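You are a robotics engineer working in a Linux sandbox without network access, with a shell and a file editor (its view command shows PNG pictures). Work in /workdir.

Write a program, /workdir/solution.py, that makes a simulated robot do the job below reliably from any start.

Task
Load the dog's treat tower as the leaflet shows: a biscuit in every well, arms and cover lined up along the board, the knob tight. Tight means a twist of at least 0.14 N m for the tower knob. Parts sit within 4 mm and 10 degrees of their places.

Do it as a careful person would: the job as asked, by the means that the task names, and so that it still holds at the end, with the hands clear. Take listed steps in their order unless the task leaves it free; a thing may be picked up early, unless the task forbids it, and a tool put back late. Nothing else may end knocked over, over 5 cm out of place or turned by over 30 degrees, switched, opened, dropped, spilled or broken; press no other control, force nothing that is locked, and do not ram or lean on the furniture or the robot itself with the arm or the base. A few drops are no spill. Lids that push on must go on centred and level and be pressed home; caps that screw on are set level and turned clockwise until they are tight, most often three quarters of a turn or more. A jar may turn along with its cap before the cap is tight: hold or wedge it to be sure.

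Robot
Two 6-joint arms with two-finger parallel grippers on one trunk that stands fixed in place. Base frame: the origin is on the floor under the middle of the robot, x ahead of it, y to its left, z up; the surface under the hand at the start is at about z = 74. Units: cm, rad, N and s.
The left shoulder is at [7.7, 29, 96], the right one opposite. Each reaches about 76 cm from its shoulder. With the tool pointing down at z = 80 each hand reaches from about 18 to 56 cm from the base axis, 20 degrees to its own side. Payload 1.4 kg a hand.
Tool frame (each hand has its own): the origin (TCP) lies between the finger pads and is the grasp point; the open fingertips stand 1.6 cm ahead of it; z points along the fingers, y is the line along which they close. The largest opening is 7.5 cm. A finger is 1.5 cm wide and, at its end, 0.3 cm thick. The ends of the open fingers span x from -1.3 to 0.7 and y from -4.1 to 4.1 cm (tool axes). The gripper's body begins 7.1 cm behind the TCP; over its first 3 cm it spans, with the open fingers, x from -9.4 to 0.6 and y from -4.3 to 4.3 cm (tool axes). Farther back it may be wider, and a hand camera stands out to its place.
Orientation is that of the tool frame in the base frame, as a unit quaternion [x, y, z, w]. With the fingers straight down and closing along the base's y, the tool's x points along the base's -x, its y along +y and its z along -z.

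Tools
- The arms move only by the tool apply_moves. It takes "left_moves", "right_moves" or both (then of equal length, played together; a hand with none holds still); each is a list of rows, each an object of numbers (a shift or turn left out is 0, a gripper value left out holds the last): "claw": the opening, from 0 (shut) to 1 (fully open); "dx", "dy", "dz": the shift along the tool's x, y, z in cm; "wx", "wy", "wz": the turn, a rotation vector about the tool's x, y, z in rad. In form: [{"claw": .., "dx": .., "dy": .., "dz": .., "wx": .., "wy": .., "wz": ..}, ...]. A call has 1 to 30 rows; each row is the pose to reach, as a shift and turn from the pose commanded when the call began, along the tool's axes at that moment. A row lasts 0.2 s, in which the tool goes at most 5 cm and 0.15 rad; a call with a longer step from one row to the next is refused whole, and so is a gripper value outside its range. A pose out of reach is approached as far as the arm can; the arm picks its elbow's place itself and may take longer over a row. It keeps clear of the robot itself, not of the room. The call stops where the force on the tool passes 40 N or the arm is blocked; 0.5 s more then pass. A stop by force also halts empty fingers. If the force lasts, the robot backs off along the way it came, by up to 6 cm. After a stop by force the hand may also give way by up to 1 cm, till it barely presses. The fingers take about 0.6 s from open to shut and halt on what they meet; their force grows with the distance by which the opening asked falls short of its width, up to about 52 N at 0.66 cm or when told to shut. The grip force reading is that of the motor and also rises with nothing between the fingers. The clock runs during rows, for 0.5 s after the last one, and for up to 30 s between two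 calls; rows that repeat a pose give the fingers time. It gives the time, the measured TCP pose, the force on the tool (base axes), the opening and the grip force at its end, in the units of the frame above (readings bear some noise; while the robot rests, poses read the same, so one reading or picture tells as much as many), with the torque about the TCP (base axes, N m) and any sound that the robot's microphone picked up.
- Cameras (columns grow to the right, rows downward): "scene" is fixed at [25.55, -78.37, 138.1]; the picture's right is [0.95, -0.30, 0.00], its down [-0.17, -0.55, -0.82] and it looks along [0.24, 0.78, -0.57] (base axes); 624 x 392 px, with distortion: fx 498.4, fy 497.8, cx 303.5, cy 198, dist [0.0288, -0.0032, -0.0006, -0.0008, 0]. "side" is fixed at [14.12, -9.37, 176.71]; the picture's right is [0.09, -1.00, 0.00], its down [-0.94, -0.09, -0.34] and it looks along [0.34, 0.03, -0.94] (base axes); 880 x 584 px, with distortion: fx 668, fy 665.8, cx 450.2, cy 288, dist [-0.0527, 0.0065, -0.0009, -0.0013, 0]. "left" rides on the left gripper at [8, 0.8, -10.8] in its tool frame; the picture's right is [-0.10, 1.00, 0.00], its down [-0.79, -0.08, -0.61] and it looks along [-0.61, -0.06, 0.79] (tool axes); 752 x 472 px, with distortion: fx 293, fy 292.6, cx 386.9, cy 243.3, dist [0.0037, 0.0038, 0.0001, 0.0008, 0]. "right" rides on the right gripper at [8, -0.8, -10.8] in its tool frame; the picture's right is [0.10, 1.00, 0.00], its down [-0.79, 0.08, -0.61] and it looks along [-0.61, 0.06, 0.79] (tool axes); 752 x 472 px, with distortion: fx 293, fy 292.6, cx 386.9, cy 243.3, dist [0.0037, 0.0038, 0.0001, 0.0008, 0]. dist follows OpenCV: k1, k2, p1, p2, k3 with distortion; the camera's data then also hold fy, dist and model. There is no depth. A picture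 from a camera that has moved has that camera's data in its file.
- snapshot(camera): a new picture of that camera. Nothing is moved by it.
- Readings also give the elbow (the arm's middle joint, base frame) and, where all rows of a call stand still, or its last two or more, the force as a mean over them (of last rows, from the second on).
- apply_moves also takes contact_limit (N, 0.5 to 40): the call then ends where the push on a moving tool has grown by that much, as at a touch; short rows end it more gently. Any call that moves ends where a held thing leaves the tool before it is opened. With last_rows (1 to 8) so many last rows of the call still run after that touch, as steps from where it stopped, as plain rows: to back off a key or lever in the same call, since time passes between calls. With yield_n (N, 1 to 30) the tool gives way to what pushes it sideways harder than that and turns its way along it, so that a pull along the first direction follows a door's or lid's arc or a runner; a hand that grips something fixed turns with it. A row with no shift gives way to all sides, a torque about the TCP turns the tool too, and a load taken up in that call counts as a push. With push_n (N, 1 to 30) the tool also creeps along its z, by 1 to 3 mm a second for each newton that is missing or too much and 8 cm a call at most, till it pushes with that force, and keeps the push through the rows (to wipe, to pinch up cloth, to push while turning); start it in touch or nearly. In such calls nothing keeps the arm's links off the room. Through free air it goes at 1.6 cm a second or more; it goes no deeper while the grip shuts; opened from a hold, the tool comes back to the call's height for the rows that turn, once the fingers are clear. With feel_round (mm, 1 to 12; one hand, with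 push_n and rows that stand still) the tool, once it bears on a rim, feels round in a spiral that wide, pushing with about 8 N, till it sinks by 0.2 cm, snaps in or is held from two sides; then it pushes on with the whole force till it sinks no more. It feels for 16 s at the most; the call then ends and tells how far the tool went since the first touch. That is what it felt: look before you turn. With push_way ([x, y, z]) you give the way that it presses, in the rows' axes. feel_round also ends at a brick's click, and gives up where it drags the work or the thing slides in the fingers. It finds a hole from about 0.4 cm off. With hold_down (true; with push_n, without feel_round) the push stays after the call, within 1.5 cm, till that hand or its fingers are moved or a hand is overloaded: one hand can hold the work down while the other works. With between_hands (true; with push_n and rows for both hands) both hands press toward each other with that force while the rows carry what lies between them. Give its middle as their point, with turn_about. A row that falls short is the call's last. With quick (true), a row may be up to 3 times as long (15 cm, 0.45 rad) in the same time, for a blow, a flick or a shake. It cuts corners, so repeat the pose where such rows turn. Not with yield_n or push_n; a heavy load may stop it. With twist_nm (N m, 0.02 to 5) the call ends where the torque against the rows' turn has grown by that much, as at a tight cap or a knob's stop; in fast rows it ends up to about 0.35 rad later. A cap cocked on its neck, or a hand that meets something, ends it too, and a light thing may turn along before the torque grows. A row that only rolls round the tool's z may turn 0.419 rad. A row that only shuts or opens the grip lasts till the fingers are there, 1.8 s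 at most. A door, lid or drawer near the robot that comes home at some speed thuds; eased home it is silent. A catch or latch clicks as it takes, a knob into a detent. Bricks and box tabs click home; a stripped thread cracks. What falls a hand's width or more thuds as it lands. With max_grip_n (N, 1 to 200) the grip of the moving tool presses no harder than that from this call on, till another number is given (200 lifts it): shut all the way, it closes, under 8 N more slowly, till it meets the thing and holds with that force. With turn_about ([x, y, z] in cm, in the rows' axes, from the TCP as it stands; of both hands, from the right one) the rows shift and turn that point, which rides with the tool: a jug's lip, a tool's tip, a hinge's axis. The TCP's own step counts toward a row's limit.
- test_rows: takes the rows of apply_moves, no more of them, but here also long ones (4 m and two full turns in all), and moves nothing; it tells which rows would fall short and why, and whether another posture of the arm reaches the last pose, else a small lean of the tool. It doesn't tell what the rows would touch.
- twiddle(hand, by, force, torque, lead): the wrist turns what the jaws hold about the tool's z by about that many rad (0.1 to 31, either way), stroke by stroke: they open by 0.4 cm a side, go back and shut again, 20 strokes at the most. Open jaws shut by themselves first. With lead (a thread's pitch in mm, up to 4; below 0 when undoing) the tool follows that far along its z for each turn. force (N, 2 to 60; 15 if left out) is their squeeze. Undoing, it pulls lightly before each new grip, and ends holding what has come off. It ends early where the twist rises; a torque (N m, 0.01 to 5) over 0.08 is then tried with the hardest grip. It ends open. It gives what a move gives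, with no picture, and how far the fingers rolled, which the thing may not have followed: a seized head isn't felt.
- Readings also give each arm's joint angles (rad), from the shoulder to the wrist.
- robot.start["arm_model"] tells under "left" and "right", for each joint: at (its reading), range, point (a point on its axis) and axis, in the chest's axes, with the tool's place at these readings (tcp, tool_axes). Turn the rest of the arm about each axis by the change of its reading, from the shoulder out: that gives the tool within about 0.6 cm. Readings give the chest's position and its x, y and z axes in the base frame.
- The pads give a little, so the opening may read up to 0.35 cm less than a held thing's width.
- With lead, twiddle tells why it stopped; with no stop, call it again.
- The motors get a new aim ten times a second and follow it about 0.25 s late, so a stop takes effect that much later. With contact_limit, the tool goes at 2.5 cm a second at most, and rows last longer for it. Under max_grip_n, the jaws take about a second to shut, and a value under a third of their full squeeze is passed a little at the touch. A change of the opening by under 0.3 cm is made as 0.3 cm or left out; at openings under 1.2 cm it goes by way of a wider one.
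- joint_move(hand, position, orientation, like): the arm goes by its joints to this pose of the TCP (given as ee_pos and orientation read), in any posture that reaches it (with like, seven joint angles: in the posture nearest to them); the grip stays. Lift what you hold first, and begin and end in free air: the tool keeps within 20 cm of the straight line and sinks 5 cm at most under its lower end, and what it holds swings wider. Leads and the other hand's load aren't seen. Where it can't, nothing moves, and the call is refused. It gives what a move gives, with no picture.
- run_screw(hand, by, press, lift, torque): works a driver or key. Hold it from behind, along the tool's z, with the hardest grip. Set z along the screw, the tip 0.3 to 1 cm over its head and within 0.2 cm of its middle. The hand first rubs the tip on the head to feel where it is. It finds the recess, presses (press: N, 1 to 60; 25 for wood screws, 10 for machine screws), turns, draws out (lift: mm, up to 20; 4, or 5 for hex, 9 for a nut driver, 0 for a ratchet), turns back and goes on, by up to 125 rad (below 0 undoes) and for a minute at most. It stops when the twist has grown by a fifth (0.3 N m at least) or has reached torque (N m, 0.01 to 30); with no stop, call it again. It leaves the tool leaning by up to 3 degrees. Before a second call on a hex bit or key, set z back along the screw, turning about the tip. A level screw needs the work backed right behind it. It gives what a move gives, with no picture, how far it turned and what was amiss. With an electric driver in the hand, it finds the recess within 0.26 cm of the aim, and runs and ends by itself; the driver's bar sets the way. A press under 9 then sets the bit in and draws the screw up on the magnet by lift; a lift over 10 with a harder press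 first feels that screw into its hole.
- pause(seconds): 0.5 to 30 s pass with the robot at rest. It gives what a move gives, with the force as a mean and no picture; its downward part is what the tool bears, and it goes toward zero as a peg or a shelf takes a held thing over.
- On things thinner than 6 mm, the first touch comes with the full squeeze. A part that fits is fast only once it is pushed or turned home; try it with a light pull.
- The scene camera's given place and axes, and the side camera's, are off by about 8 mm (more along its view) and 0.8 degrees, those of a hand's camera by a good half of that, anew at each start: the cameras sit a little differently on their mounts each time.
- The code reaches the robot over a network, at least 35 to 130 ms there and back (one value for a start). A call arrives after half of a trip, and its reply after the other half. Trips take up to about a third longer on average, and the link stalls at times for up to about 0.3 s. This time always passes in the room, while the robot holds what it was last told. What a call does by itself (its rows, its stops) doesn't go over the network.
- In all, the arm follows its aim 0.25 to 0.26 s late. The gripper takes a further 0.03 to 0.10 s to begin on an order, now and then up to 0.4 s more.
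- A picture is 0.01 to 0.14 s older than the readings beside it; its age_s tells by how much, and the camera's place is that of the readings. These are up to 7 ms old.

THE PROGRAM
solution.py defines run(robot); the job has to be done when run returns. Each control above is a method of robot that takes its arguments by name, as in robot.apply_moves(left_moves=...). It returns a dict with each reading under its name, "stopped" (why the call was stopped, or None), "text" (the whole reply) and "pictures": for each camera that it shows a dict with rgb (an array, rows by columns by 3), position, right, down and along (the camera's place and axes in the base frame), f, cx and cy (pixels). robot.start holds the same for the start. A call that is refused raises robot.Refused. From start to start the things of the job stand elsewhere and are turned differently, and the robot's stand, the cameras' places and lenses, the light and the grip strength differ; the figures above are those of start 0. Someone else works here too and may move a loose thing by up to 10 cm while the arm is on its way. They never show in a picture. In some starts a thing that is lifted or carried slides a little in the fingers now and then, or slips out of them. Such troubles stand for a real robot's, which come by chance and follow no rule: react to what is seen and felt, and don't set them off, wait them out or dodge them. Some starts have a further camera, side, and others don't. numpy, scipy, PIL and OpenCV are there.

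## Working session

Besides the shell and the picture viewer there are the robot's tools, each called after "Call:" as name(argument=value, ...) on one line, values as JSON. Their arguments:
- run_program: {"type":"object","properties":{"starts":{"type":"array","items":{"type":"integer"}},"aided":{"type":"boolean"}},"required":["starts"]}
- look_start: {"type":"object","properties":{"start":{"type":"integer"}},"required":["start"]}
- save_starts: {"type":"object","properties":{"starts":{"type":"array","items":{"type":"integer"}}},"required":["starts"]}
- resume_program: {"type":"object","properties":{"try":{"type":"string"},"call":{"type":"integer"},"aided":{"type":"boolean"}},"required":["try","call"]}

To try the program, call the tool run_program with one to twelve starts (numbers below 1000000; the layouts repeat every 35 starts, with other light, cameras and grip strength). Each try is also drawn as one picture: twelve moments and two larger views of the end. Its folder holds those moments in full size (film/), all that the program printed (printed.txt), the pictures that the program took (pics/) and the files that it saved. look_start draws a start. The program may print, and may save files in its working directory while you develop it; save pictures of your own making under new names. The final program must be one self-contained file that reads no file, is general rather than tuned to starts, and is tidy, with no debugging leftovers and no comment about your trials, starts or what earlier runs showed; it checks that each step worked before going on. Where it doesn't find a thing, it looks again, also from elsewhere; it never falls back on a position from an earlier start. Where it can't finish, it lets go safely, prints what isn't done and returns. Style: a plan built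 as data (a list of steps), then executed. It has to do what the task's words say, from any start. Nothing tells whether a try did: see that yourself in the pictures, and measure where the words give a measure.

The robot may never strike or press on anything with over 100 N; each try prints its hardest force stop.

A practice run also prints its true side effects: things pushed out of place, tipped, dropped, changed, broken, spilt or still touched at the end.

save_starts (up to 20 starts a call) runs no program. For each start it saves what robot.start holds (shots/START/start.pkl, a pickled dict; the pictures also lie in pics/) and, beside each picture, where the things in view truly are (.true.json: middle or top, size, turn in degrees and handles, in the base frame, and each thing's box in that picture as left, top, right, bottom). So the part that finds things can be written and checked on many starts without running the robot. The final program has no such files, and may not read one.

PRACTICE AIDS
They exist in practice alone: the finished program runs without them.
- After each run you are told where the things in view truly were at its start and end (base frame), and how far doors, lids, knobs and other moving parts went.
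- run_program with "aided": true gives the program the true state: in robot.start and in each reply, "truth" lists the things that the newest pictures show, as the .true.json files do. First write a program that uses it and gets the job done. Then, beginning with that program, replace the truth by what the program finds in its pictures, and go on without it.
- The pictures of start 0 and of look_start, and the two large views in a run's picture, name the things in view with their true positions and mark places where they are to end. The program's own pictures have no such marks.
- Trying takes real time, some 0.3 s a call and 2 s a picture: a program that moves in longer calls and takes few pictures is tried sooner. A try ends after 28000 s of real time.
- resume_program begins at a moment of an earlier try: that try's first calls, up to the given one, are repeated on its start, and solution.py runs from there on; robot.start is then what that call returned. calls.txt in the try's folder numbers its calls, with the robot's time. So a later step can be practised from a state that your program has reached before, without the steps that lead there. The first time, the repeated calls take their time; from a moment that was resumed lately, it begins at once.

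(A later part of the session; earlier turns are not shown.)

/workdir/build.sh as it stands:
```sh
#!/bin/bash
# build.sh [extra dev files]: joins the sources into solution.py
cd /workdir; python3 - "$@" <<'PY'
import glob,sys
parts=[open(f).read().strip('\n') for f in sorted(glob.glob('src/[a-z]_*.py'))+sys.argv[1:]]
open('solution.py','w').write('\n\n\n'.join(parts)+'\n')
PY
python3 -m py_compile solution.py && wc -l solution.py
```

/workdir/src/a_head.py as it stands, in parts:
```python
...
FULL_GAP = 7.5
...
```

View /workdir/dev/a.png

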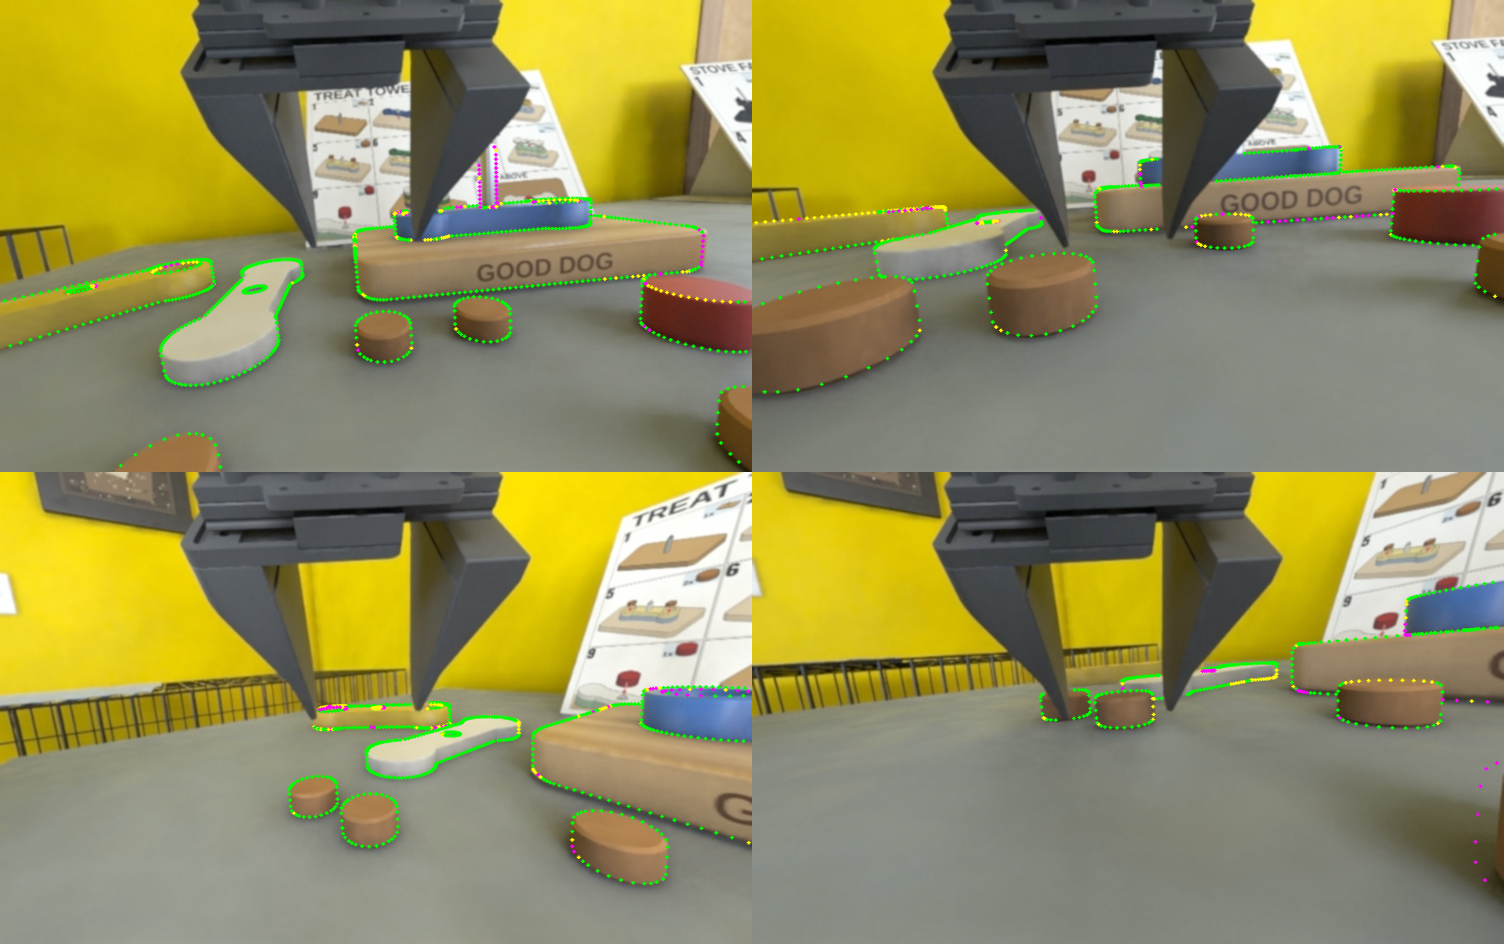

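```bash
cd /workdir/runs && ls -d 01[2-9]* 02[0-5]*; for r in 012 013 019 022 023 025; do echo "== $r"; cat ${r}_*/printed.txt | cut -c1-200 | tail -n 12; [ -f ${r}_start4/log.txt ] && tail -n 30 ${r}_start4/log.txt | cut -c1-170; done
```

```text
012_start1
012_start2
012_start4
012_start5
013_start4
014_start4
015_start4
016_start1
017_start2
018_start2
019_start1
019_start4
019_start5
019_start8
020_start8
021_start8
022_start4
023_start4
024_start4
025_start4
== 012
thread blue arm: the blue arm has been moved
thread blue arm: the blue arm doesn't go over the post
thread blue arm: the blue arm doesn't go over the post
Not done: thread blue arm, swivel blue arm, fill blue arm 1, fill blue arm -1, thread yellow arm, swivel yellow arm
fill blue arm 1: the fingers missed the biscuit
fill blue arm 1: the biscuit isn't where it was
fill blue arm 1: the fingers missed the biscuit
Not done: fill blue arm 1, fill blue arm -1, thread yellow arm, swivel yellow arm
survey : the pictures of the board don't agree
survey : the pictures of the board don't agree
survey : the pictures of the board don't agree
Not done: survey, thread blue arm, swivel blue arm, fill blue arm 1, fill blue arm -1, thread yellow arm, swivel yellow arm
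  29    72  look 2 r d[ 0.  -0.   0.  -0.   0.2 -0. ] blue  0.49/141 0.5s
  34    80   gap 3.95 22.8
  36    86  look 3 r d[-0.  -0.1 -0.3 -0.2  0.4  0. ] board 0.77/43 blue  0.51/123 est[-0.33 -0.2  17.5 ] true[-0.41 -0.29 17.6 ] yaw -20.4/-20 tilt 0.5/0 0.1s
  44    97  look 4 r d[ 0.  -0.  -0.  -0.1  0.1  0.1] board 0.78/48 blue  0.52/123 est[-0.01  0.08 14.57] true[-0.1  0.1 14.7] yaw -19.7/-19 tilt 0.8/0 0.1s
  51   105  look 5 r d[-0.   0.  -0.  -0.1  0.1  0. ] board 0.78/47 blue  0.50/123 est[-0.06  0.03 14.89] true[-0.1  0.  15. ] yaw -19.6/-19 tilt 0.5/0 0.1s
  52   108  lower [-0.06 -0.04 -0.43 -0.26  0.33  0.18] [-0.2, 0.8, -1.3]
  53   111  lower [-0.04 -0.02 -0.26 -0.09  0.24 -0.01] [0.0, 1.2, -1.4]
  56   114  look 6 r d[ 0.1 -0.   0.1  0.1  0.1  0.1] board 0.78/75 blue  0.74/69 est[0.  0.  4.5] true[ 0.  -0.   4.4] yaw -19.4/-19 tilt 0.0/0 0.1s
  56   114 STEP swivel blue arm
  58   119  look 7 r d[-0.  -0.2 -0.  -0.4  0.5  0.1] board 0.83/119 blue  0.68/100 est[-0.   0.   4.5] true[ 0.  -0.   4.4] yaw -20.0/-19 tilt 0.0/0 0.1s
  64   128  look 8 r d[-0.   0.  -0.   0.3  0.5  0. ] board 0.72/106 0.1s
  71   136  look 9 r d[ 0.2 -0.1 -0.1 -0.1  0.1  0. ] board 0.77/104 blue  0.66/101 est[-0.  -0.   4.5] true[-0.1  0.   4.4] yaw -1.1/-1 tilt 0.0/0 0.2s
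  71   136 STEP fill blue arm 1
  71   136  take biscuit left tilt 25 [32.45  7.5  74.  ]
  74   147  look 10 l d[-0.2  0.2  0.1  0.4 -0.3 -0.1] biscu 0.86/28 0.2s
  76   149  look 11 l d[ 0.1  0.1 -0.  -0.2  0.1  0.1] biscu 0.88/29 0.2s
  79   154 SOUND heard crash
  81   156 TROUBLE the fingers missed the biscuit
  81   156   gap 5.04 0.1
  81   156  take biscuit left tilt 25 [32.53  7.33 74.  ]
  83   161  look 12 l d[-0.1  0.1  0.1  0.3 -0.3  0. ] biscu 0.38/28 0.3s
  85   163 TROUBLE the biscuit isn't where it was
  85   163  look 13 l d[ 0.   0.1 -0.  -0.   0.1 -0.1] biscu 0.33/29 0.3s
  85   163   gap 5.04 None
  87   168  take biscuit left tilt 25 [32.5   7.38 74.  ]
  89   172  look 14 l d[-0.2  0.   0.1  0.6 -0.4 -0.1] biscu 0.38/28 0.3s
  91   174  look 15 l d[ 0.   0.   0.  -0.1  0.   0.1] biscu 0.36/29 0.3s
  98   184 TROUBLE the fingers missed the biscuit
  98   184   gap 4.93 0.0
  99   189 END cpu 48
== 013
 107   192     apply 1 gap 0.0 grip 37.0 z 79.5 F [-0.9, 0.6, -2.1]
 108   193     apply 1 gap 0.0 grip 36.9 z 79.5 F [0.3, 0.7, -1.8]
 109   194     apply 1 gap 0.0 grip 37.1 z 79.5 F [-0.1, 0.2, -1.0]
 110   195     apply 1 gap 4.97 grip 0.0 z 79.5 F [0.3, 1.0, -2.9]
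 114   207  look 4 r d[-0.2 -0.4 -0.1 -0.7 -0.5  0.1] biscu 0.92/28 0.2s
 117   212 TEST 3.4 0 7 [-0.09 -0.12  0.08 -0.    0.01  0.  ]
 118   213     apply 1 gap 3.39 grip 0.1 z 76.33 F [-0.1, 0.6, -0.6]
 119   214     apply 1 gap 2.9 grip 10.0 z 76.33 F [-0.9, -0.6, -0.2]
 120   215     apply 1 gap 2.9 grip 10.1 z 76.33 F [-0.1, -0.4, 0.1]
 121   216     apply 1 gap 2.9 grip 9.9 z 76.33 F [0.1, 0.3, 0.6]
 122   217     apply 1 gap 5.0 grip 0.1 z 76.33 F [-0.8, 0.9, -0.8]
 125   223  look 5 r d[-0.2 -0.3 -0.1 -0.6 -0.7 -0.1] biscu 0.91/28 0.2s
 126   226 TEST 3.4 2.85 200 [ 0.04 -0.09 -0.05 -0.01 -0.   -0.01]
 127   227     apply 1 gap 3.39 grip 0.0 z 76.47 F [-0.9, -0.4, -0.2]
 128   228     apply 1 gap 2.9 grip 0.2 z 77.7 F [0.0, -0.3, 1.5]
 128   228 STOP stopped in row 1 (right hand): the held thing left the tool; the commanded pose is now the measured one
 128   228 SOUND heard crash
 129   228     apply 1 gap 2.9 grip 0.1 z 77.73 F [0.2, -0.2, 0.7]
 130   229     apply 1 gap 2.9 grip 0.0 z 77.73 F [0.1, -0.5, -0.3]
 131   230     apply 1 gap 5.0 grip 0.0 z 77.73 F [0.1, 0.1, -0.6]
 134   238  look 6 r d[ 0.  -0.4  0.   0.1 -0.4 -0.1] biscu 0.88/29 0.2s
 140   247 TEST 3.4 None 200 [-0.07 -0.06  0.04 -0.   -0.   -0.  ]
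 141   248     apply 1 gap 3.39 grip 0.1 z 76.21 F [-0.7, -0.9, 0.1]
 142   249     apply 1 gap 2.97 grip 0.2 z 76.26 F [-1.4, -1.0, 0.2]
 143   250     apply 1 gap 2.9 grip 15.5 z 76.26 F [-1.1, -0.4, -0.8]
 144   251     apply 1 gap 2.27 grip 0.0 z 76.27 F [-1.6, -1.0, -0.3]
 144   251 STOP stopped in row 1 (right hand): the held thing left the tool; the commanded pose is now the measured one
 144   251 SOUND heard crash
 145   252     apply 1 gap 2.03 grip 0.6 z 76.26 F [0.3, 0.2, 0.1]
 146   253     apply 1 gap 5.0 grip 0.0 z 76.26 F [-0.4, 0.4, 0.7]
== 019
fill blue arm 1: the fingers missed the biscuit
fill blue arm 1: the biscuit isn't where it was
Not done: fill blue arm 1, fill blue arm -1, thread yellow arm, swivel yellow arm, fill yellow arm 1, fill yellow arm -1, thread green arm, swivel green arm, fill green arm 1, fill green arm -1, threa
survey : the pictures of the board don't agree
survey : the pictures of the board don't agree
survey : the pictures of the board don't agree
Not done: survey, thread blue arm, swivel blue arm, fill blue arm 1, fill blue arm -1, thread yellow arm, swivel yellow arm, fill yellow arm 1, fill yellow arm -1, thread green arm, swivel green arm, 
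thread blue arm: the blue arm sticks on the post
fill green arm -1: no hand can bring the biscuit to its place
fill green arm -1: no hand can bring the biscuit to its place
fill green arm -1: no hand can bring the biscuit to its place
Not done: fill green arm -1, thread cover, swivel cover
  33    74   gap 3.95 48.4
  36    81  look 3 r d[ 0.  -0.1 -0.4 -0.1  0.2  0.1] board 0.75/28 blue  0.46/127 est[-0.37 -0.76 17.44] true[-0.21 -0.8  17.5 ] yaw -20.5/-19 tilt 0.3/0 0.1s
  40    86  look 4 r d[ 0.  -0.  -0.1  0.1  0.2 -0. ] board 0.78/30 blue  0.47/128 est[-0.02 -0.   14.96] true[ 0.2 -0.  15.1] yaw -19.8/-19 tilt 0.2/0 0.1s
  45    99  slid in 5 calls [ 0.1   0.06  0.11  0.09 -0.11  0.05] [-3.1, -1.7, -0.5]
  48   102  look 5 r d[ 0.2  0.   0.  -0.4  0.2 -0.1] board 0.78/70 blue  0.73/65 est[ 0.  -0.   4.5] true[-0.1  0.   4.4] yaw -19.6/-19 tilt 0.0/0 0.2s
  48   102 STEP swivel blue arm
  50   107  look 6 r d[-0.  -0.1 -0.  -0.5  0.6  0.1] board 0.83/120 blue  0.69/100 est[-0.  -0.   4.5] true[-0.1  0.   4.4] yaw -19.8/-19 tilt 0.0/0 0.2s
  54   113  look 7 r d[-0.  -0.  -0.   0.4  0.4  0.1] board 0.72/106 0.2s
  60   119  look 8 r d[ 0.1 -0.  -0.1 -0.1  0.1  0.1] board 0.79/106 blue  0.68/101 est[-0.  -0.   4.5] true[-0.1  0.   4.4] yaw -1.4/-1 tilt 0.0/0 0.1s
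  63   130  look 9 l d[-0.   0.2 -0.2  0.2  0.5 -0.1] board 0.78/101 blue  0.51/98 est[-0.  -0.   4.5] true[-0.1  0.   4.4] yaw -1.7/-1 tilt 0.0/0 0.2s
  67   135  look 10 l d[ 0.   0.1  0.   0.2 -0.2  0. ] board 0.73/108 0.1s
  75   144  look 11 l d[ 0.1  0.1 -0.   0.   0.3 -0. ] board 0.81/100 blue  0.52/99 est[0.  0.  4.5] true[-0.1  0.   4.4] yaw 0.2/0 tilt 0.0/0 0.1s
  75   144 STEP fill blue arm 1
  75   144  take biscuit left tilt 25 [38.84 25.44 74.  ]
  77   150  look 12 l d[-0.   0.2  0.1 -0.1 -0.4 -0.1] biscu 0.93/28 0.1s
  79   153  look 13 l d[-0.1  0.   0.1 -0.1 -0.1 -0.1] biscu 0.93/29 0.2s
  84   160 STOP stopped in row 1 (left hand): the held thing left the tool; the commanded pose is now the measured one
  84   160 SOUND heard crash
  84   160 TROUBLE stopped in row 1 (left hand): the held thing left the tool; the commanded pose is now the measured one
  84   160   gap 2.48 0.0
  84   160  take biscuit left tilt 25 [38.77 25.34 74.  ]
  86   167  look 14 l d[-0.   0.1  0.1 -0.1 -0.5  0. ] biscu 0.39/27 0.4s
  88   169  look 15 l d[-0.1  0.1  0.1  0.1 -0.  -0. ] biscu 0.42/29 0.4s
  92   175 TROUBLE the fingers missed the biscuit
  92   175   gap 5.0 0.1
  92   175  take biscuit left tilt 25 [38.81 25.41 74.  ]
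  94   181 TROUBLE the biscuit isn't where it was
  94   181  look 16 l d[ 0.  -0.1  0.1 -0.2 -0.5 -0. ] biscu 0.37/4 0.3s
  94   181   gap 5.0 None
  95   185 END cpu 35
== 022
  88   171  look 4 l d[ 0.1  0.1 -0.   0.1  0.1  0.1] biscu 0.84/29 0.2s
  92   177 TEST [3.35, 3.05, 2.75] 4 0 [0.32 0.13 1.5 ] [(3.39, 0.1), (3.01, 0.4), (2.94, 4.8)]
  96   182 TEST [3.35, 3.05, 2.75] 4 1 [0.33 0.09 1.54] [(3.22, 0.0), (2.94, 4.7), (2.94, 5.6)]
  98   183  look 5 l d[ 0.1 -0.  -0.  -0.   0.   0.1] biscu 0.82/29 0.2s
 102   188 TEST [3.35, 3.05, 2.75] 4 2 [0.32 0.33 1.49] [(3.43, 0.0), (3.11, 0.0), (2.94, 5.4)]
 106   192 TEST [3.35, 3.05, 2.75] 4 3 [0.31 0.26 1.48] [(3.43, 0.0), (3.04, 0.1), (2.9, 20.3)]
 108   193  look 6 l d[ 0.  -0.   0.   0.1  0.  -0. ] biscu 0.81/29 0.2s
 114   201 TEST [3.35, 3.05, 2.75] 4 4 [0.33 0.27 1.53] [(3.39, 0.0), (3.01, 0.0), (2.9, 5.8)]
 118   206 TEST [3.35, 3.05, 2.75] 4 5 [0.33 0.26 1.54] [(3.22, 0.0), (2.9, 5.0), (2.9, 5.4)]
 120   207  look 7 l d[ 0.   0.  -0.   0.1 -0.1 -0. ] biscu 0.84/29 0.2s
 123   211 TEST [3.35, 3.05, 2.75] 4 6 [ 0.33 -0.02  1.51] [(3.43, 0.2), (3.01, 0.1), (2.9, 5.8)]
 127   216 TEST [3.35, 3.05, 2.75] 4 7 [ 0.33 -0.02  1.51] [(3.22, 0.0), (2.9, 6.2), (2.9, 5.3)]
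 129   217  look 8 l d[-0.  -0.  -0.  -0.  -0.1  0. ] biscu 0.79/29 0.2s
 134   224 TEST [3.35, 3.05, 2.75] 4 8 [ 0.3  -0.19  1.47] [(3.43, 0.0), (3.01, 0.1), (2.94, 5.2)]
 138   228 TEST [3.35, 3.05, 2.75] 4 9 [ 0.3  -0.19  1.47] [(3.22, 0.0), (2.94, 4.9), (2.94, 4.9)]
 142   241  look 9 l d[-0.2 -0.1  0.1  0.1 -1.  -0.3] biscu 0.90/28 0.2s
 144   244  look 10 l d[ 0.   0.  -0.1  0.3 -0.4 -0. ] biscu 0.87/29 0.2s
 146   247 TEST [0] 2 0 [ 0.34 -0.17  1.58] [(2.9, 4.7)]
 148   250 TEST [0] 2 1 [ 0.34 -0.16  1.58] [(2.94, 1.0)]
 150   251  look 11 l d[-0.1 -0.   0.   0.2  0.1  0. ] biscu 0.92/29 0.2s
 151   254 STOP stopped in row 1 (left hand): the force on the tool passed its limit at 325 N (the readings are from after the stop); the commanded pose is now the measur
 151   254 SOUND heard crash
 151   254 TROUBLE stopped in row 1 (left hand): the force on the tool passed its limit at 325 N (the readings are from after the stop); the commanded pose is now the mea
 151   254 broke? [0] 2
 154   261  look 12 l d[-0.1  0.  -0.1  0.7 -0.5 -0.2] biscu 0.87/27 0.2s
 156   264  look 13 l d[-0.   0.1 -0.  -0.  -0.   0.1] biscu 0.90/29 0.5s
 160   271 STOP stopped in row 1 (left hand): the held thing left the tool; the commanded pose is now the measured one
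 160   271 SOUND heard crash
 160   271 TROUBLE stopped in row 1 (left hand): the held thing left the tool; the commanded pose is now the measured one
 160   271 broke? [2.65] 4
== 023
  96   171 TEST 25 2 [0.48 0.15 1.48] [(3.67, 0.0), (3.29, 0.1), (2.9, 0.1), (2.9, 0.1)]
 101   176 TEST 25 3 [0.48 0.15 1.48] [(3.78, 0.0), (3.08, 0.1), (2.97, 0.0), (2.97, 0.0)]
 103   177  look 4 l d[ 0.   0.1  0.   0.2 -0.   0. ] biscu 0.39/29 0.4s
 108   183 TEST 25 4 [0.23 0.17 1.53] [(3.67, 0.0), (3.29, 0.1), (2.9, 0.0), (2.9, 0.0)]
 113   188 TEST 25 5 [0.24 0.18 1.54] [(3.67, 0.1), (3.29, 0.0), (2.9, 0.0), (2.9, 0.0)]
 115   189  look 5 l d[ 0.  0.  0. -0.  0.  0.] biscu 0.39/29 0.4s
 119   193 TEST 25 6 [0.25 0.2  1.55] [(3.78, 0.1), (3.18, 0.1), (2.9, 0.1), (2.9, 0.0)]
 124   198 TEST 25 7 [0.25 0.2  1.56] [(3.78, 0.1), (3.18, 0.1), (2.76, 0.2), (2.76, 0.0)]
 126   199  look 6 l d[-0. -0. -0.  0. -0.  0.] biscu 0.38/29 0.4s
 131   205 TEST 25 8 [ 0.33 -0.15  1.52] [(3.67, 0.1), (3.08, 0.0), (2.9, 2.6), (2.97, 0.0)]
 136   210 TEST 25 9 [ 0.33 -0.19  1.52] [(3.81, 0.0), (3.18, 0.1), (2.8, 0.1), (2.8, 0.1)]
 140   222  look 7 l d[ 0.1  0.1  0.2  0.4 -0.2 -0.2] biscu 0.86/27 0.2s
 142   224  look 8 l d[ 0.1  0.1 -0.1  0.2  0.1  0.1] biscu 0.88/29 0.2s
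 147   230 TEST 25 0 [ 0.33 -0.21  1.53] [(3.71, 0.0), (3.11, 0.1), (2.94, 5.6), (2.94, 5.3)]
 152   236 TEST 25 1 [ 0.33 -0.22  1.54] [(3.81, 0.1), (3.11, 0.1), (2.94, 5.0), (2.94, 5.4)]
 154   237  look 9 l d[ 0.1  0.1  0.  -0.  -0.   0.1] biscu 0.85/29 0.2s
 158   241 TEST 25 2 [ 0.25 -0.02  1.59] [(3.74, 0.2), (3.11, 0.1), (2.9, 8.7), (2.9, 8.2)]
 163   246 TEST 25 3 [ 0.25 -0.02  1.59] [(3.81, 0.1), (3.22, 0.1), (2.94, 4.8), (2.94, 4.5)]
 165   247  look 10 l d[ 0. -0. -0.  0.  0. -0.] biscu 0.85/29 0.2s
 169   252 TEST 25 4 [ 0.25 -0.02  1.59] [(3.53, 0.0), (3.22, 0.2), (2.94, 5.3), (2.94, 4.6)]
 174   258 TEST 25 5 [ 0.25 -0.02  1.59] [(3.53, 0.1), (3.22, 0.1), (2.94, 5.4), (2.94, 5.0)]
 176   259  look 11 l d[ 0.  0.  0. -0.  0. -0.] biscu 0.87/29 0.2s
 180   264 TEST 25 6 [ 0.25 -0.02  1.6 ] [(3.53, 0.0), (3.22, 0.1), (2.94, 4.3), (2.94, 5.0)]
 185   269 TEST 25 7 [ 0.25 -0.02  1.6 ] [(3.53, 0.1), (3.22, 0.0), (2.94, 5.6), (2.94, 4.9)]
 187   270  look 12 l d[ 0.  0.  0.  0.  0. -0.] biscu 0.87/29 0.2s
 193   277 TEST 25 8 [ 0.35 -0.23  1.56] [(3.74, 0.0), (3.11, 0.0), (2.9, 8.5), (2.9, 8.7)]
 197   282 STOP stopped in row 1 (left hand): the force on the tool passed its limit at 492 N (the readings are from after the stop); the commanded pose is now the measur
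 197   282 SOUND heard crash
 197   282 TROUBLE stopped in row 1 (left hand): the force on the tool passed its limit at 492 N (the readings are from after the stop); the commanded pose is now the mea
 197   282 trouble
== 025
 324   413  look 17 l d[-0.  0.  0.  0. -0.  0.] biscu 0.85/28 0.1s
 331   422 TEST 30 6 [0.3  0.29 1.5 ] [(3.29, 0.0), (3.01, 0.1), (3.18, 0.0), (2.97, 2.7)]
 338   429 TEST 30 7 [0.3 0.3 1.5] [(3.25, 0.1), (2.97, 0.8), (3.29, 0.2), (2.9, 10.3)]
 340   430  look 18 l d[-0.  -0.1  0.  -0.   0.  -0.1] biscu 0.84/28 0.1s
 346   437 TEST 30 8 [ 0.31 -0.02  1.5 ] [(3.29, 0.0), (3.01, 0.0), (3.18, 0.1), (2.97, 2.6)]
 353   444 TEST 30 9 [ 0.31 -0.01  1.5 ] [(3.25, 0.0), (2.97, 1.3), (3.29, 0.0), (2.9, 10.2)]
 357   458  look 19 l d[-0.2 -0.   0.1  0.1 -1.2 -0.3] biscu 0.86/28 0.1s
 359   460  look 20 l d[ 0.   0.1 -0.1  0.3 -0.2  0. ] biscu 0.92/29 0.1s
 365   467 TEST 25 0 [0.46 0.14 1.45] [(3.29, 0.1), (3.01, 0.1), (3.18, 0.0), (2.94, 1.9)]
 375   478 TEST 25 1 [0.47 0.14 1.48] [(3.25, 0.1), (2.94, 0.8), (3.25, 0.1), (2.97, 0.0), (3.15, 0.0), (2.9, 2.8)]
 377   479  look 21 l d[-0.   0.  -0.   0.2  0.  -0. ] biscu 0.92/29 0.1s
 387   489 TEST 25 2 [ 0.31 -0.24  1.49] [(3.33, 0.0), (2.94, 0.9), (3.25, 0.0), (2.97, 0.7), (3.15, 0.1), (2.94, 3.3)]
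 397   499 TEST 25 3 [ 0.32 -0.24  1.48] [(3.33, 0.0), (2.94, 1.4), (3.25, 0.1), (2.97, 0.7), (3.15, 0.0), (2.94, 2.9)]
 399   500  look 22 l d[ 0.  -0.   0.   0.2 -0.2  0. ] biscu 0.93/29 0.1s
 408   509 TEST 25 4 [ 0.35 -0.01  1.5 ] [(3.33, 0.0), (2.94, 1.2), (3.25, 0.1), (2.97, 0.4), (3.15, 0.1), (2.94, 3.3)]
 418   520 TEST 25 5 [ 0.35 -0.01  1.5 ] [(3.33, 0.2), (2.94, 0.7), (3.25, 0.0), (2.97, 0.4), (3.15, 0.1), (2.9, 3.6)]
 420   521  look 23 l d[-0.  -0.   0.   0.1  0.   0. ] biscu 0.93/29 0.1s
 429   531 TEST 25 6 [ 0.35 -0.01  1.51] [(3.33, 0.0), (2.94, 0.9), (3.25, 0.0), (2.97, 0.8), (3.15, 0.0), (2.9, 3.3)]
 439   540 TEST 25 7 [ 0.35 -0.01  1.51] [(3.33, 0.0), (2.94, 1.1), (3.25, 0.1), (2.97, 0.8), (3.15, 0.0), (2.9, 3.8)]
 441   542  look 24 l d[ 0.   0.  -0.  -0.1 -0.1 -0. ] biscu 0.94/29 0.1s
 450   551 TEST 25 8 [ 0.37 -0.02  1.48] [(3.33, 0.1), (2.94, 1.1), (3.25, 0.2), (2.97, 0.3), (3.15, 0.1), (2.9, 3.3)]
 460   562 TEST 25 9 [ 0.37 -0.02  1.48] [(3.33, 0.0), (2.94, 1.1), (3.25, 0.0), (2.97, 0.5), (3.15, 0.1), (2.9, 3.6)]
 463   570  look 25 l d[ 0.   0.1  0.1 -0.3 -0.4  0.2] biscu 0.97/27 0.2s
 465   572  look 26 l d[-0.1  0.1  0.   0.3  0.  -0. ] biscu 0.93/29 0.2s
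 475   584 TEST 25 0 [0.21 0.17 1.39] [(3.33, 0.1), (2.94, 0.9), (3.25, 0.2), (2.94, 0.9), (3.25, 0.0), (2.9, 3.1)]
 485   595 TEST 25 1 [0.21 0.17 1.39] [(3.33, 0.0), (2.94, 1.4), (3.25, 0.1), (2.94, 0.6), (3.25, 0.0), (2.9, 3.9)]
 487   596  look 27 l d[-0.  -0.  -0.  -0.   0.  -0.1] biscu 0.90/29 0.1s
 497   607 SOUND heard crash
 497   607 TROUBLE heard
 497   607 trouble
```

```bash
cd /workdir/dev && ls -lt *.py | head -30; for f in b3.py b4.py b5.py b6.py b7.py b8.py; do echo "=== $f"; cat $f | cut -c1-260; done
```

```text
-rw-r--r-- 1 agent agent 6628 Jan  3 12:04 wrap.py
-rw-r--r-- 1 agent agent 1392 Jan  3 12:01 t34.py
-rw-r--r-- 1 agent agent 6942 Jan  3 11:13 r.py
-rw-r--r-- 1 agent agent  876 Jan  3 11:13 k6.py
-rw-r--r-- 1 agent agent  802 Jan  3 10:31 k5.py
-rw-r--r-- 1 agent agent 3627 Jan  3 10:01 k4.py
-rw-r--r-- 1 agent agent 2381 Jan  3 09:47 k3.py
-rw-r--r-- 1 agent agent 3524 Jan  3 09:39 k2.py
-rw-r--r-- 1 agent agent  722 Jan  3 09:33 t33.py
-rw-r--r-- 1 agent agent  518 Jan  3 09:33 t32.py
-rw-r--r-- 1 agent agent 3291 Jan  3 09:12 k1.py
-rw-r--r-- 1 agent agent  662 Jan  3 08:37 t31.py
-rw-r--r-- 1 agent agent  997 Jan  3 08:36 t30.py
-rw-r--r-- 1 agent agent  283 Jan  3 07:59 ed.py
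-rw-r--r-- 1 agent agent  671 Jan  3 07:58 t24.py
-rw-r--r-- 1 agent agent 1223 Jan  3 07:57 t23.py
-rw-r--r-- 1 agent agent 2305 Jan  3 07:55 kinsim.py
-rw-r--r-- 1 agent agent 1341 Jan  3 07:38 b7.py
-rw-r--r-- 1 agent agent 1318 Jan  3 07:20 b8.py
-rw-r--r-- 1 agent agent 1079 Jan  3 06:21 b6.py
-rw-r--r-- 1 agent agent  783 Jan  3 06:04 t22.py
-rw-r--r-- 1 agent agent  571 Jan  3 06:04 yaws.py
-rw-r--r-- 1 agent agent  251 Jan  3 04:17 show1.py
-rw-r--r-- 1 agent agent 1823 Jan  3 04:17 b5.py
-rw-r--r-- 1 agent agent 1375 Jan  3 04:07 replay.py
-rw-r--r-- 1 agent agent   89 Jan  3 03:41 b4.py
-rw-r--r-- 1 agent agent  992 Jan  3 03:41 t21.py
-rw-r--r-- 1 agent agent 1043 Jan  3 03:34 b3.py
-rw-r--r-- 1 agent agent  757 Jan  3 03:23 b2.py
-rw-r--r-- 1 agent agent  918 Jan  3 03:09 b1.py
=== b3.py
def go(S,R):
    import re
    rng=np.random.default_rng(1); OUT=[]
    for h in S.hands: park(h)
    for hand in S.hands:
        fly(hand,tool_pose((36,20*hand.sign,97),0,0.3),5.0)
        def rows(Ts):
            out=[]
            for T in Ts:
                st=inverse(hand.aim)@T
                out.append(dict(zip(("dx","dy","dz","wx","wy","wz"),np.r_[st[:3,3],turn_vector(st[:3,:3])].tolist())))
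            return out
        n=0
        while n<(420 if hand.sign>0 else 120):
            p=np.array([rng.uniform(21,42),rng.uniform(-15,50)*hand.sign,76.0]); yaw=hand.outward(p)+rng.uniform(-1.3,1.3); tilt=np.radians(rng.uniform(10,50))
            T=tool_pose(p,yaw,tilt); zs=np.arange(17,-0.1,-1.0); Ts=[shifted(T,UP*z) for z in zs]
            if min(hand.chain.room(hand.chain.solve(t)) for t in Ts[::4]+[T])<0.02 or carry(T,(8,0,-11))[0]>27: continue
            n+=1; r=R.r.test_rows(**{hand.side+'_moves':rows(Ts)})
            OUT.append((hand.side,Ts,r['text']))
        park(hand)
    _pk.dump(OUT,open('body.pkl','wb'))
=== b4.py
def go(S,R):
    _ST['verbose']=1
    try: fill(S,'blue arm',1)
    except Trouble: pass
=== b5.py
def go(S,R):
    part=S.parts['blue arm']; seat=BOARD_H+2; rng=np.random.default_rng(0)
    goal=Goal(S.board,(0,0,seat),STUD_TOP+1.0-seat,dict.fromkeys(TURNS,0.0))
    for _ in range(3):
        try: hand=fetch(S,part,goal); yaw=bring(S,hand,goal); break
        except Trouble: pass
    for i in range(16):
        a=(i//2)*np.pi/4; dx,dy=0.25*np.cos(a),0.25*np.sin(a)
        P=lambda z,x=0,y=0: S.board.pose@flat(0,0,z,yaw)@pose((dx+x,dy+y,0))
        say('TEST','feel' if i%2 else 'raster',round(dx,2),round(dy,2))
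        try:
            line_up_over(S,hand,lambda:P(STUD_TOP+1),0.2)
            if i%2:
                lower(hand,P(POST_H+0.2)); t=_ST['t']
                way=(hand.aim[:3,:3].T@-UP).tolist()
                r=R.apply_moves(right_moves=[{}]*3,push_n=5,feel_round=8,push_way=way)
                hand.aim=hand.reading(r); hand.adrift=True; hand.read(r)
                say('  feel',_ST['t']-t,'z',part.place[2]-TABLE,[l for l in r['text'].split('\n') if not l.startswith(('left_','right_','chest','time','truth'))])
            else:
                lower(hand,P(POST_H-0.8))
                for way in (1,-1):
                  if part.place[2]-TABLE<POST_H-0.35: break
                  for x0 in (-0.45,-0.15,0.15):
                    ys=[0,.3,.6,.3,0,-.3,-.6,-.3]*2
                    hand.follow([hand_for(hand,P(POST_H-0.9,way*(x0+0.3*k/16),y)) for k,y in enumerate(ys+[0])],free=False)
                    say('  sweep',twist(P(0)@pose((-dx,-dy,0)),part.pose)[:3])
                    if part.place[2]-TABLE<POST_H-0.35: break
                lower(hand,P(POST_H-2,-dx,-dy))
            S.look(hand,S.board,part)
            hand.move(hand_for(hand,P(STUD_TOP+1,-dx,-dy)),free=False,pace=2)
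            if hand.adrift: rise(hand,2); hand.synchronise()
        except Trouble: rise(hand,8)
=== b6.py
def yaws(S):
    b=_true(S.board)
    return ' '.join('%s %.1f/%d'%(p.name[:2],np.degrees(wrap(yaw_of(p.local),np.pi)),(_true(p)['yaw']-b['yaw']+90)%180-90) for p in S.stack() if _true(p))
def go(S,R):
    part=S.parts['yellow arm']; z=part.local[2,3]
    _, way = best_swivel(S, part, z, yaw_of(part.local))
    hand, start, end, tilt = way; say(hand.side,np.degrees([start,end,tilt]))
    first = above(hand, swivel_path(S, hand, part, z, start, end, tilt)[0], 3.5)
    travel(S, hand, first, FULL_GAP); check(S, hand, S.board, part)
    start=start + wrap(yaw_of(part.local) - start, np.pi)
    path = swivel_path(S, hand, part, z, start, end, tilt)
    hand.move(path[0], pace=2.0); hand.settle(path[0], across=0.3); hand.grip(CAGE)
    ys=np.linspace(start,end,len(path))
    for i in range(1,len(path),2):
        hand.follow(path[i:i+2],free=False); part.local=flat(0,0,z,ys[min(i+1,len(ys)-1)])
        S.look(hand,S.board)
        say('at %.0f'%np.degrees(ys[min(i+1,len(ys)-1)]),yaws(S),'tip z',carry(inverse(S.board.pose)@hand.tool.pose,TIP)[2]-z,_true(part)['tilt'])
=== b7.py
def go(S,R):
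    hand=S.hands[0]; rng=np.random.default_rng(0)
    bs=sorted(S.biscuits,key=lambda b:length(b.place[:2]-(38.8,25.4)))[:5]
    def g(x):
        hand.command([{"claw":x/FULL_GAP}],hand.aim,max_grip_n=200)
        if _ST['last'].get('heard'): raise Trouble('heard')
        return (hand.gap,_ST['last']['left_grip_force'])
    for b,tl in zip([bs[i] for i in (0,3,1,2,0)],(40,40,30,25,25)):
        grip=pinch((-0.3,0,0.35),np.radians(tl))
        c,how=best_pick(S,hand,b,grip,b.pose)
        if how is None: say('skip',b.place); continue
        b.face(how[0]+yaw_of(b.pose))
        try:
            travel(S,hand,above(hand,b.pose@grip,6.0),5.0); check(S,hand,b)
            hand.move(shifted(b.pose@grip,0.2*UP),free=False,pace=2.0); check(S,hand,b)
            for k in range(10):
                if k%2==0:
                    if k: check(S,hand,b)
                    hand.settle(b.pose@pose((0,rng.uniform(-.2,.2),0))@grip,across=0.15,height=0.15,tries=3)
                out=[]; off=carry(inverse(hand.tool.pose),b.place+UP*.7)
                for aim in (2.97,2.93,2.89,2.85):
                    g(aim+0.7); out+=[g(aim+0.31),g(aim)]
                    if out[-1][1]>1.8: break
                say('TEST',tl,k,off,out)
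                g(5.0)
        except Trouble as e:
            say('trouble'); g(5.0); return
=== b8.py
def go(S,R):
    hand=S.hands[0]
    def g(gaps,force=200,move=0):
        t=_ST['t']
        rows=[{"claw":x/FULL_GAP,"dz":move*(i%2)} for i,x in enumerate(np.atleast_1d(gaps).tolist())]
        hand.command(rows,hand.aim,max_grip_n=force)
        return '%.2f>%.2f/%.1fN/%.1fs'%(np.atleast_1d(gaps)[-1],hand.gap,_ST['last']['left_grip_force'],_ST['t']-t)
    say('free steps',*[g(x) for x in (5,3.6,3.3,3.0,3.3,2.96,3.27,2.93,3.24,2.9)])
    say('small',*[g(x) for x in (4.0,3.95,3.9,3.85,3.8,3.75,3.7,3.6,3.5,3.3,3.1,2.9)])
    say('ramps',g(4.0),g(np.linspace(4,3.8,11)),g(4.5),g(4.0),g(np.linspace(4,3.55,11)),g(4.5),g(4.0),g(np.linspace(4,3.8,11),move=0.01),g(4.5),g(4.0),g(np.linspace(4,3.55,11),move=0.01))
    for f in (1,2,4,7,10):
        say('shut',f,g(5.0),g(3.0,f),g(5.0),g(0,f),g(5.0))
    b=S.parts['knob']; grip=pinch((-0.3,0,0.45+0.9),np.radians(30))
    c,how=best_pick(S,hand,b,grip,b.pose); b.face(how[0]+yaw_of(b.pose))
    travel(S,hand,above(hand,b.pose@grip,6.0),5.5); check(S,hand,b)
    hand.move(shifted(b.pose@grip,0.2*UP),free=False,pace=2.0); check(S,hand,b); hand.settle(b.pose@grip)
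    say('firm',g(0,10),g(4.5))
    for x in np.arange(4.0,3.6,-0.04): say('sneak',g(x+0.31),g(x))
    for f in (1,2,4,1,2,4): say('limit',f,g(4.6),g(0,f),g(0,f))
    say(_ST['last']['text'])
    g(5.5)
```

```bash
cd /workdir/runs && grep -v " look " 024_start4/log.txt | cut -c1-230 | head -70; echo; grep -v " look " 025_start4/log.txt | cut -c1-200 | head -40
```

```text
  85   154 free steps 5.00>5.00/0.0N/144.5s 3.60>3.60/0.1N/1.0s 3.30>3.29/0.0N/1.3s 3.00>3.01/0.0N/0.8s 3.30>3.29/0.1N/1.2s 2.96>3.01/0.1N/0.8s 3.27>3.29/0.1N/0.8s 2.93>2.90/0.2N/0.8s 3.24>3.18/0.1N/1.2s 2.90>2.90/0.0N/1.3s
  97   165 small 4.00>3.99/0.1N/1.0s 3.95>3.99/0.0N/0.7s 3.90>3.99/0.1N/0.8s 3.85>3.99/0.0N/0.8s 3.80>3.71/0.0N/1.3s 3.75>3.71/0.0N/0.7s 3.70>3.71/0.0N/0.8s 3.60>3.71/0.1N/0.8s 3.50>3.39/0.0N/1.3s 3.30>3.39/0.0N/0.7s 3.10>3.11/0.0
 108   183 ramps 4.00>3.99/0.0N/1.0s 3.80>3.71/0.1N/3.2s 4.50>4.51/0.1N/1.0s 4.00>3.99/0.1N/1.0s 3.55>3.71/0.0N/2.8s 4.50>4.51/0.1N/0.9s 4.00>3.99/0.0N/1.0s 3.80>3.71/0.2N/2.8s 4.50>4.51/0.1N/0.9s 4.00>3.99/0.1N/1.0s 3.55>3.71/0.0
 113   192 shut 1 5.00>5.00/0.0N/0.9s 3.00>2.90/0.2N/1.8s 5.00>5.00/0.1N/1.0s 0.00>0.00/10.7N/3.5s 5.00>4.97/0.0N/1.2s
 118   200 shut 2 5.00>4.97/0.0N/0.8s 3.00>3.04/0.1N/1.8s 5.00>4.97/0.0N/0.9s 0.00>0.00/17.0N/3.6s 5.00>4.97/0.0N/1.2s
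 123   208 shut 4 5.00>4.97/0.0N/0.7s 3.00>2.83/0.0N/1.8s 5.00>4.93/0.0N/1.0s 0.00>0.00/38.2N/3.5s 5.00>5.04/0.2N/1.2s
 128   216 shut 7 5.00>5.04/0.1N/0.8s 3.00>2.94/0.1N/1.8s 5.00>5.04/0.1N/0.9s 0.00>0.00/1.3N/3.8s 5.00>5.00/0.1N/1.2s
 133   226 shut 10 5.00>5.00/0.1N/0.7s 3.00>2.90/0.0N/2.4s 5.00>5.00/0.1N/1.0s 0.00>0.00/7.4N/3.8s 5.00>4.97/0.0N/1.1s
 145   246 firm 0.00>3.92/11.4N/1.8s 4.50>4.51/0.0N/0.9s
 147   248 sneak 4.31>4.20/0.0N/1.3s 4.00>3.95/2.4N/0.8s
 149   251 sneak 4.27>4.27/0.1N/1.3s 3.96>3.99/1.2N/1.3s
 151   253 sneak 4.23>4.27/0.1N/1.2s 3.92>3.95/3.1N/0.8s
 153   255 sneak 4.19>4.23/0.1N/0.8s 3.88>3.95/4.4N/1.3s
 155   257 sneak 4.15>4.23/0.0N/1.2s 3.84>3.95/4.1N/0.8s
 157   259 sneak 4.11>3.95/4.7N/0.8s 3.80>3.92/6.0N/1.5s
 159   262 sneak 4.07>4.03/0.0N/1.3s 3.76>3.92/8.6N/1.3s
 161   263 sneak 4.03>3.92/9.1N/0.7s 3.72>3.92/9.4N/0.8s
 163   265 sneak 3.99>3.92/9.6N/0.8s 3.68>3.92/14.6N/1.3s
 165   267 sneak 3.95>3.92/15.2N/0.7s 3.64>3.92/14.4N/0.8s
 168   270 limit 1 4.60>4.62/0.1N/0.8s 0.00>3.95/5.1N/1.9s 0.00>3.95/5.1N/1.1s
 171   274 limit 2 4.60>4.65/0.1N/1.3s 0.00>3.95/2.1N/1.2s 0.00>3.95/2.3N/0.7s
 174   276 limit 4 4.60>4.58/0.1N/0.8s 0.00>3.95/3.5N/1.2s 0.00>3.95/3.9N/0.7s
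 177   279 limit 1 4.60>4.55/0.2N/1.0s 0.00>3.95/4.6N/1.2s 0.00>3.95/4.6N/0.8s
 180   282 limit 2 4.60>4.65/0.1N/0.9s 0.00>3.92/20.5N/1.2s 0.00>3.92/6.4N/0.8s
 183   286 limit 4 4.60>4.62/0.1N/1.5s 0.00>3.92/6.0N/1.9s 0.00>3.92/6.3N/0.7s
 183   286 time: 286.4
left_ee_pos: [40.23, -7.66, 78.05]
left_orientation: [0.064, 0.959, -0.055, 0.27]
left_wrist_force: [-0.7, 0.0, -0.3]
left_mean force: [0.1, 0.03, -0.05]
left_wrist_torque: [-0.03, -0.01, 0.0]
left_finger_gap: 3.92
left_grip_force: 6.3
left_joint angles: [0.881, 0.82, 0.0, 1.529, 0.319, 1.881, 0.674]
left_elbow: [19.5, 13.48, 113.98]
right_ee_pos: [31.83, -36.01, 100.36]
right_orientation: [0.0, 0.995, -0.008, 0.096]
right_wrist_force: [-0.1, -0.1, 0.2]
right_mean force: [-0.43, 0.22, -0.21]
right_wrist_torque: [0.0, -0.01, -0.01]
right_finger_gap: 7.49
right_grip_force: 0.1
right_joint angles: [-0.209, -0.035, 0.0, 1.751, 1.236, 1.546, -0.208]
right_elbow: [7.11, -30.2, 122.39]
left joints allow a turn about the tool's z of: [2.793, -1.396]
chest position: [0.01, 0.03, 96.02]
chest axes: [[1.0, 0.0, 0.0], [0.0, 1.0, 0.0], [0.0, 0.0, 1.0]]

  87   163 TEST 40 0 [0.4  0.   1.47] [(3.29, 0.0), (3.01, 0.1), (3.18, 0.0), (2.94, 2.5)]
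  97   173 TEST 40 1 [0.41 0.01 1.46] [(3.25, 0.0), (2.97, 1.6), (3.25, 0.2), (2.97, 0.2), (3.18, 0.0), (2.94, 2.9)]
 109   186 TEST 40 2 [0.29 0.1  1.51] [(3.25, 0.1), (2.97, 1.2), (3.25, 0.0), (2.97, 0.3), (3.18, 0.0), (2.94, 2.9)]
 119   197 TEST 40 3 [0.29 0.11 1.51] [(3.25, 0.0), (2.97, 0.9), (3.25, 0.2), (2.97, 1.2), (3.18, 0.2), (2.94, 2.7)]
 131   208 TEST 40 4 [0.29 0.19 1.54] [(3.25, 0.1), (2.97, 1.7), (3.25, 0.0), (2.97, 0.7), (3.18, 0.1), (2.94, 3.4)]
 141   218 TEST 40 5 [0.29 0.19 1.54] [(3.25, 0.1), (2.97, 1.4), (3.25, 0.1), (2.97, 0.3), (3.18, 0.0), (2.94, 3.3)]
 153   230 TEST 40 6 [0.35 0.24 1.44] [(3.25, 0.1), (2.97, 0.6), (3.25, 0.1), (2.97, 0.9), (3.18, 0.1), (2.94, 3.7)]
 163   241 TEST 40 7 [0.36 0.24 1.44] [(3.22, 0.1), (2.94, 1.1), (3.25, 0.0), (2.97, 0.4), (3.15, 0.1), (2.94, 3.6)]
 176   255 TEST 40 8 [ 0.33 -0.11  1.44] [(3.22, 0.1), (2.94, 0.9), (3.25, 0.0), (2.94, 1.0), (3.15, 0.1), (2.9, 3.2)]
 186   264 TEST 40 9 [ 0.33 -0.11  1.45] [(3.33, 0.1), (2.94, 1.2), (3.25, 0.0), (2.94, 0.1), (3.25, 0.1), (2.9, 3.6)]
 199   283 TEST 40 0 [ 0.28 -0.13  1.6 ] [(3.33, 0.0), (3.01, 0.0), (3.22, 0.0), (2.97, 2.1)]
 206   289 TEST 40 1 [ 0.28 -0.13  1.6 ] [(3.25, 0.2), (2.97, 0.9), (3.29, 0.1), (2.9, 11.1)]
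 214   296 TEST 40 2 [ 0.28 -0.01  1.55] [(3.29, 0.1), (3.01, 0.1), (3.18, 0.0), (2.97, 2.7)]
 221   302 TEST 40 3 [ 0.27 -0.01  1.55] [(3.25, 0.0), (2.97, 1.1), (3.29, 0.1), (2.9, 11.0)]
 229   310 TEST 40 4 [ 0.28 -0.01  1.55] [(3.29, 0.0), (3.01, 0.1), (3.18, 0.0), (2.97, 2.6)]
 236   318 TEST 40 5 [ 0.28 -0.01  1.55] [(3.25, 0.1), (2.97, 1.0), (3.29, 0.1), (2.9, 10.4)]
 244   325 TEST 40 6 [ 0.29 -0.01  1.55] [(3.29, 0.1), (3.01, 0.1), (3.18, 0.0), (2.97, 3.3)]
 251   332 TEST 40 7 [ 0.29 -0.01  1.55] [(3.25, 0.0), (2.97, 1.0), (3.29, 0.0), (2.9, 10.6)]
 259   340 TEST 40 8 [ 0.27 -0.01  1.57] [(3.29, 0.1), (3.01, 0.0), (3.18, 0.1), (2.97, 2.2)]
 266   346 TEST 40 9 [ 0.27 -0.02  1.57] [(3.25, 0.2), (2.97, 1.2), (3.29, 0.1), (2.9, 10.9)]
 279   367 TEST 30 0 [ 0.25 -0.28  1.49] [(3.29, 0.0), (3.01, 0.3), (3.18, 0.0), (2.97, 3.0)]
 286   375 TEST 30 1 [ 0.25 -0.26  1.49] [(3.25, 0.1), (2.97, 1.3), (3.29, 0.0), (2.9, 10.7)]
 300   390 TEST 30 2 [0.28 0.19 1.5 ] [(3.33, 0.2), (3.01, 0.0), (3.22, 0.1), (2.97, 1.8), (3.15, 0.1), (2.94, 4.0)]
 307   397 TEST 30 3 [0.28 0.18 1.5 ] [(3.25, 0.0), (2.97, 1.5), (3.25, 0.2), (2.9, 10.7)]
 315   404 TEST 30 4 [ 0.33 -0.02  1.45] [(3.29, 0.0), (3.01, 0.1), (3.18, 0.0), (2.94, 3.0)]
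 322   412 TEST 30 5 [ 0.33 -0.02  1.45] [(3.25, 0.0), (2.97, 1.2), (3.29, 0.1), (2.9, 11.2)]
 331   422 TEST 30 6 [0.3  0.29 1.5 ] [(3.29, 0.0), (3.01, 0.1), (3.18, 0.0), (2.97, 2.7)]
 338   429 TEST 30 7 [0.3 0.3 1.5] [(3.25, 0.1), (2.97, 0.8), (3.29, 0.2), (2.9, 10.3)]
 346   437 TEST 30 8 [ 0.31 -0.02  1.5 ] [(3.29, 0.0), (3.01, 0.0), (3.18, 0.1), (2.97, 2.6)]
 353   444 TEST 30 9 [ 0.31 -0.01  1.5 ] [(3.25, 0.0), (2.97, 1.3), (3.29, 0.0), (2.9, 10.2)]
 365   467 TEST 25 0 [0.46 0.14 1.45] [(3.29, 0.1), (3.01, 0.1), (3.18, 0.0), (2.94, 1.9)]
 375   478 TEST 25 1 [0.47 0.14 1.48] [(3.25, 0.1), (2.94, 0.8), (3.25, 0.1), (2.97, 0.0), (3.15, 0.0), (2.9, 2.8)]
 387   489 TEST 25 2 [ 0.31 -0.24  1.49] [(3.33, 0.0), (2.94, 0.9), (3.25, 0.0), (2.97, 0.7), (3.15, 0.1), (2.94, 3.3)]
 397   499 TEST 25 3 [ 0.32 -0.24  1.48] [(3.33, 0.0), (2.94, 1.4), (3.25, 0.1), (2.97, 0.7), (3.15, 0.0), (2.94, 2.9)]
 408   509 TEST 25 4 [ 0.35 -0.01  1.5 ] [(3.33, 0.0), (2.94, 1.2), (3.25, 0.1), (2.97, 0.4), (3.15, 0.1), (2.94, 3.3)]
 418   520 TEST 25 5 [ 0.35 -0.01  1.5 ] [(3.33, 0.2), (2.94, 0.7), (3.25, 0.0), (2.97, 0.4), (3.15, 0.1), (2.9, 3.6)]
 429   531 TEST 25 6 [ 0.35 -0.01  1.51] [(3.33, 0.0), (2.94, 0.9), (3.25, 0.0), (2.97, 0.8), (3.15, 0.0), (2.9, 3.3)]
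 439   540 TEST 25 7 [ 0.35 -0.01  1.51] [(3.33, 0.0), (2.94, 1.1), (3.25, 0.1), (2.97, 0.8), (3.15, 0.0), (2.9, 3.8)]
 450   551 TEST 25 8 [ 0.37 -0.02  1.48] [(3.33, 0.1), (2.94, 1.1), (3.25, 0.2), (2.97, 0.3), (3.15, 0.1), (2.9, 3.3)]
 460   562 TEST 25 9 [ 0.37 -0.02  1.48] [(3.33, 0.0), (2.94, 1.1), (3.25, 0.0), (2.97, 0.5), (3.15, 0.1), (2.9, 3.6)]
```

```bash
cd /workdir/dev && cat > g1.py <<'EOF'
def run(robot):
    rng=np.random.default_rng(0); out=[]; x=4.0
    def g(x):
        r=robot.apply_moves(left_moves=[{"claw":x/FULL_GAP}]); out.append((x,r['left_finger_gap'],r['left_grip_force'],r['time']))
    g(x)
    for i in range(420):
        d=rng.choice([-1,1])*(rng.uniform(0.28,0.7) if i<200 else rng.uniform(0.0,1.2))
        if not 2.4<x+d<5: d=-d
        x=round(x+d,3); g(x)
    np.savetxt('grip.txt',out,fmt='%.3f')
EOF
cd .. && ./build.sh dev/g1.py
```

```text
1789 solution.py
```

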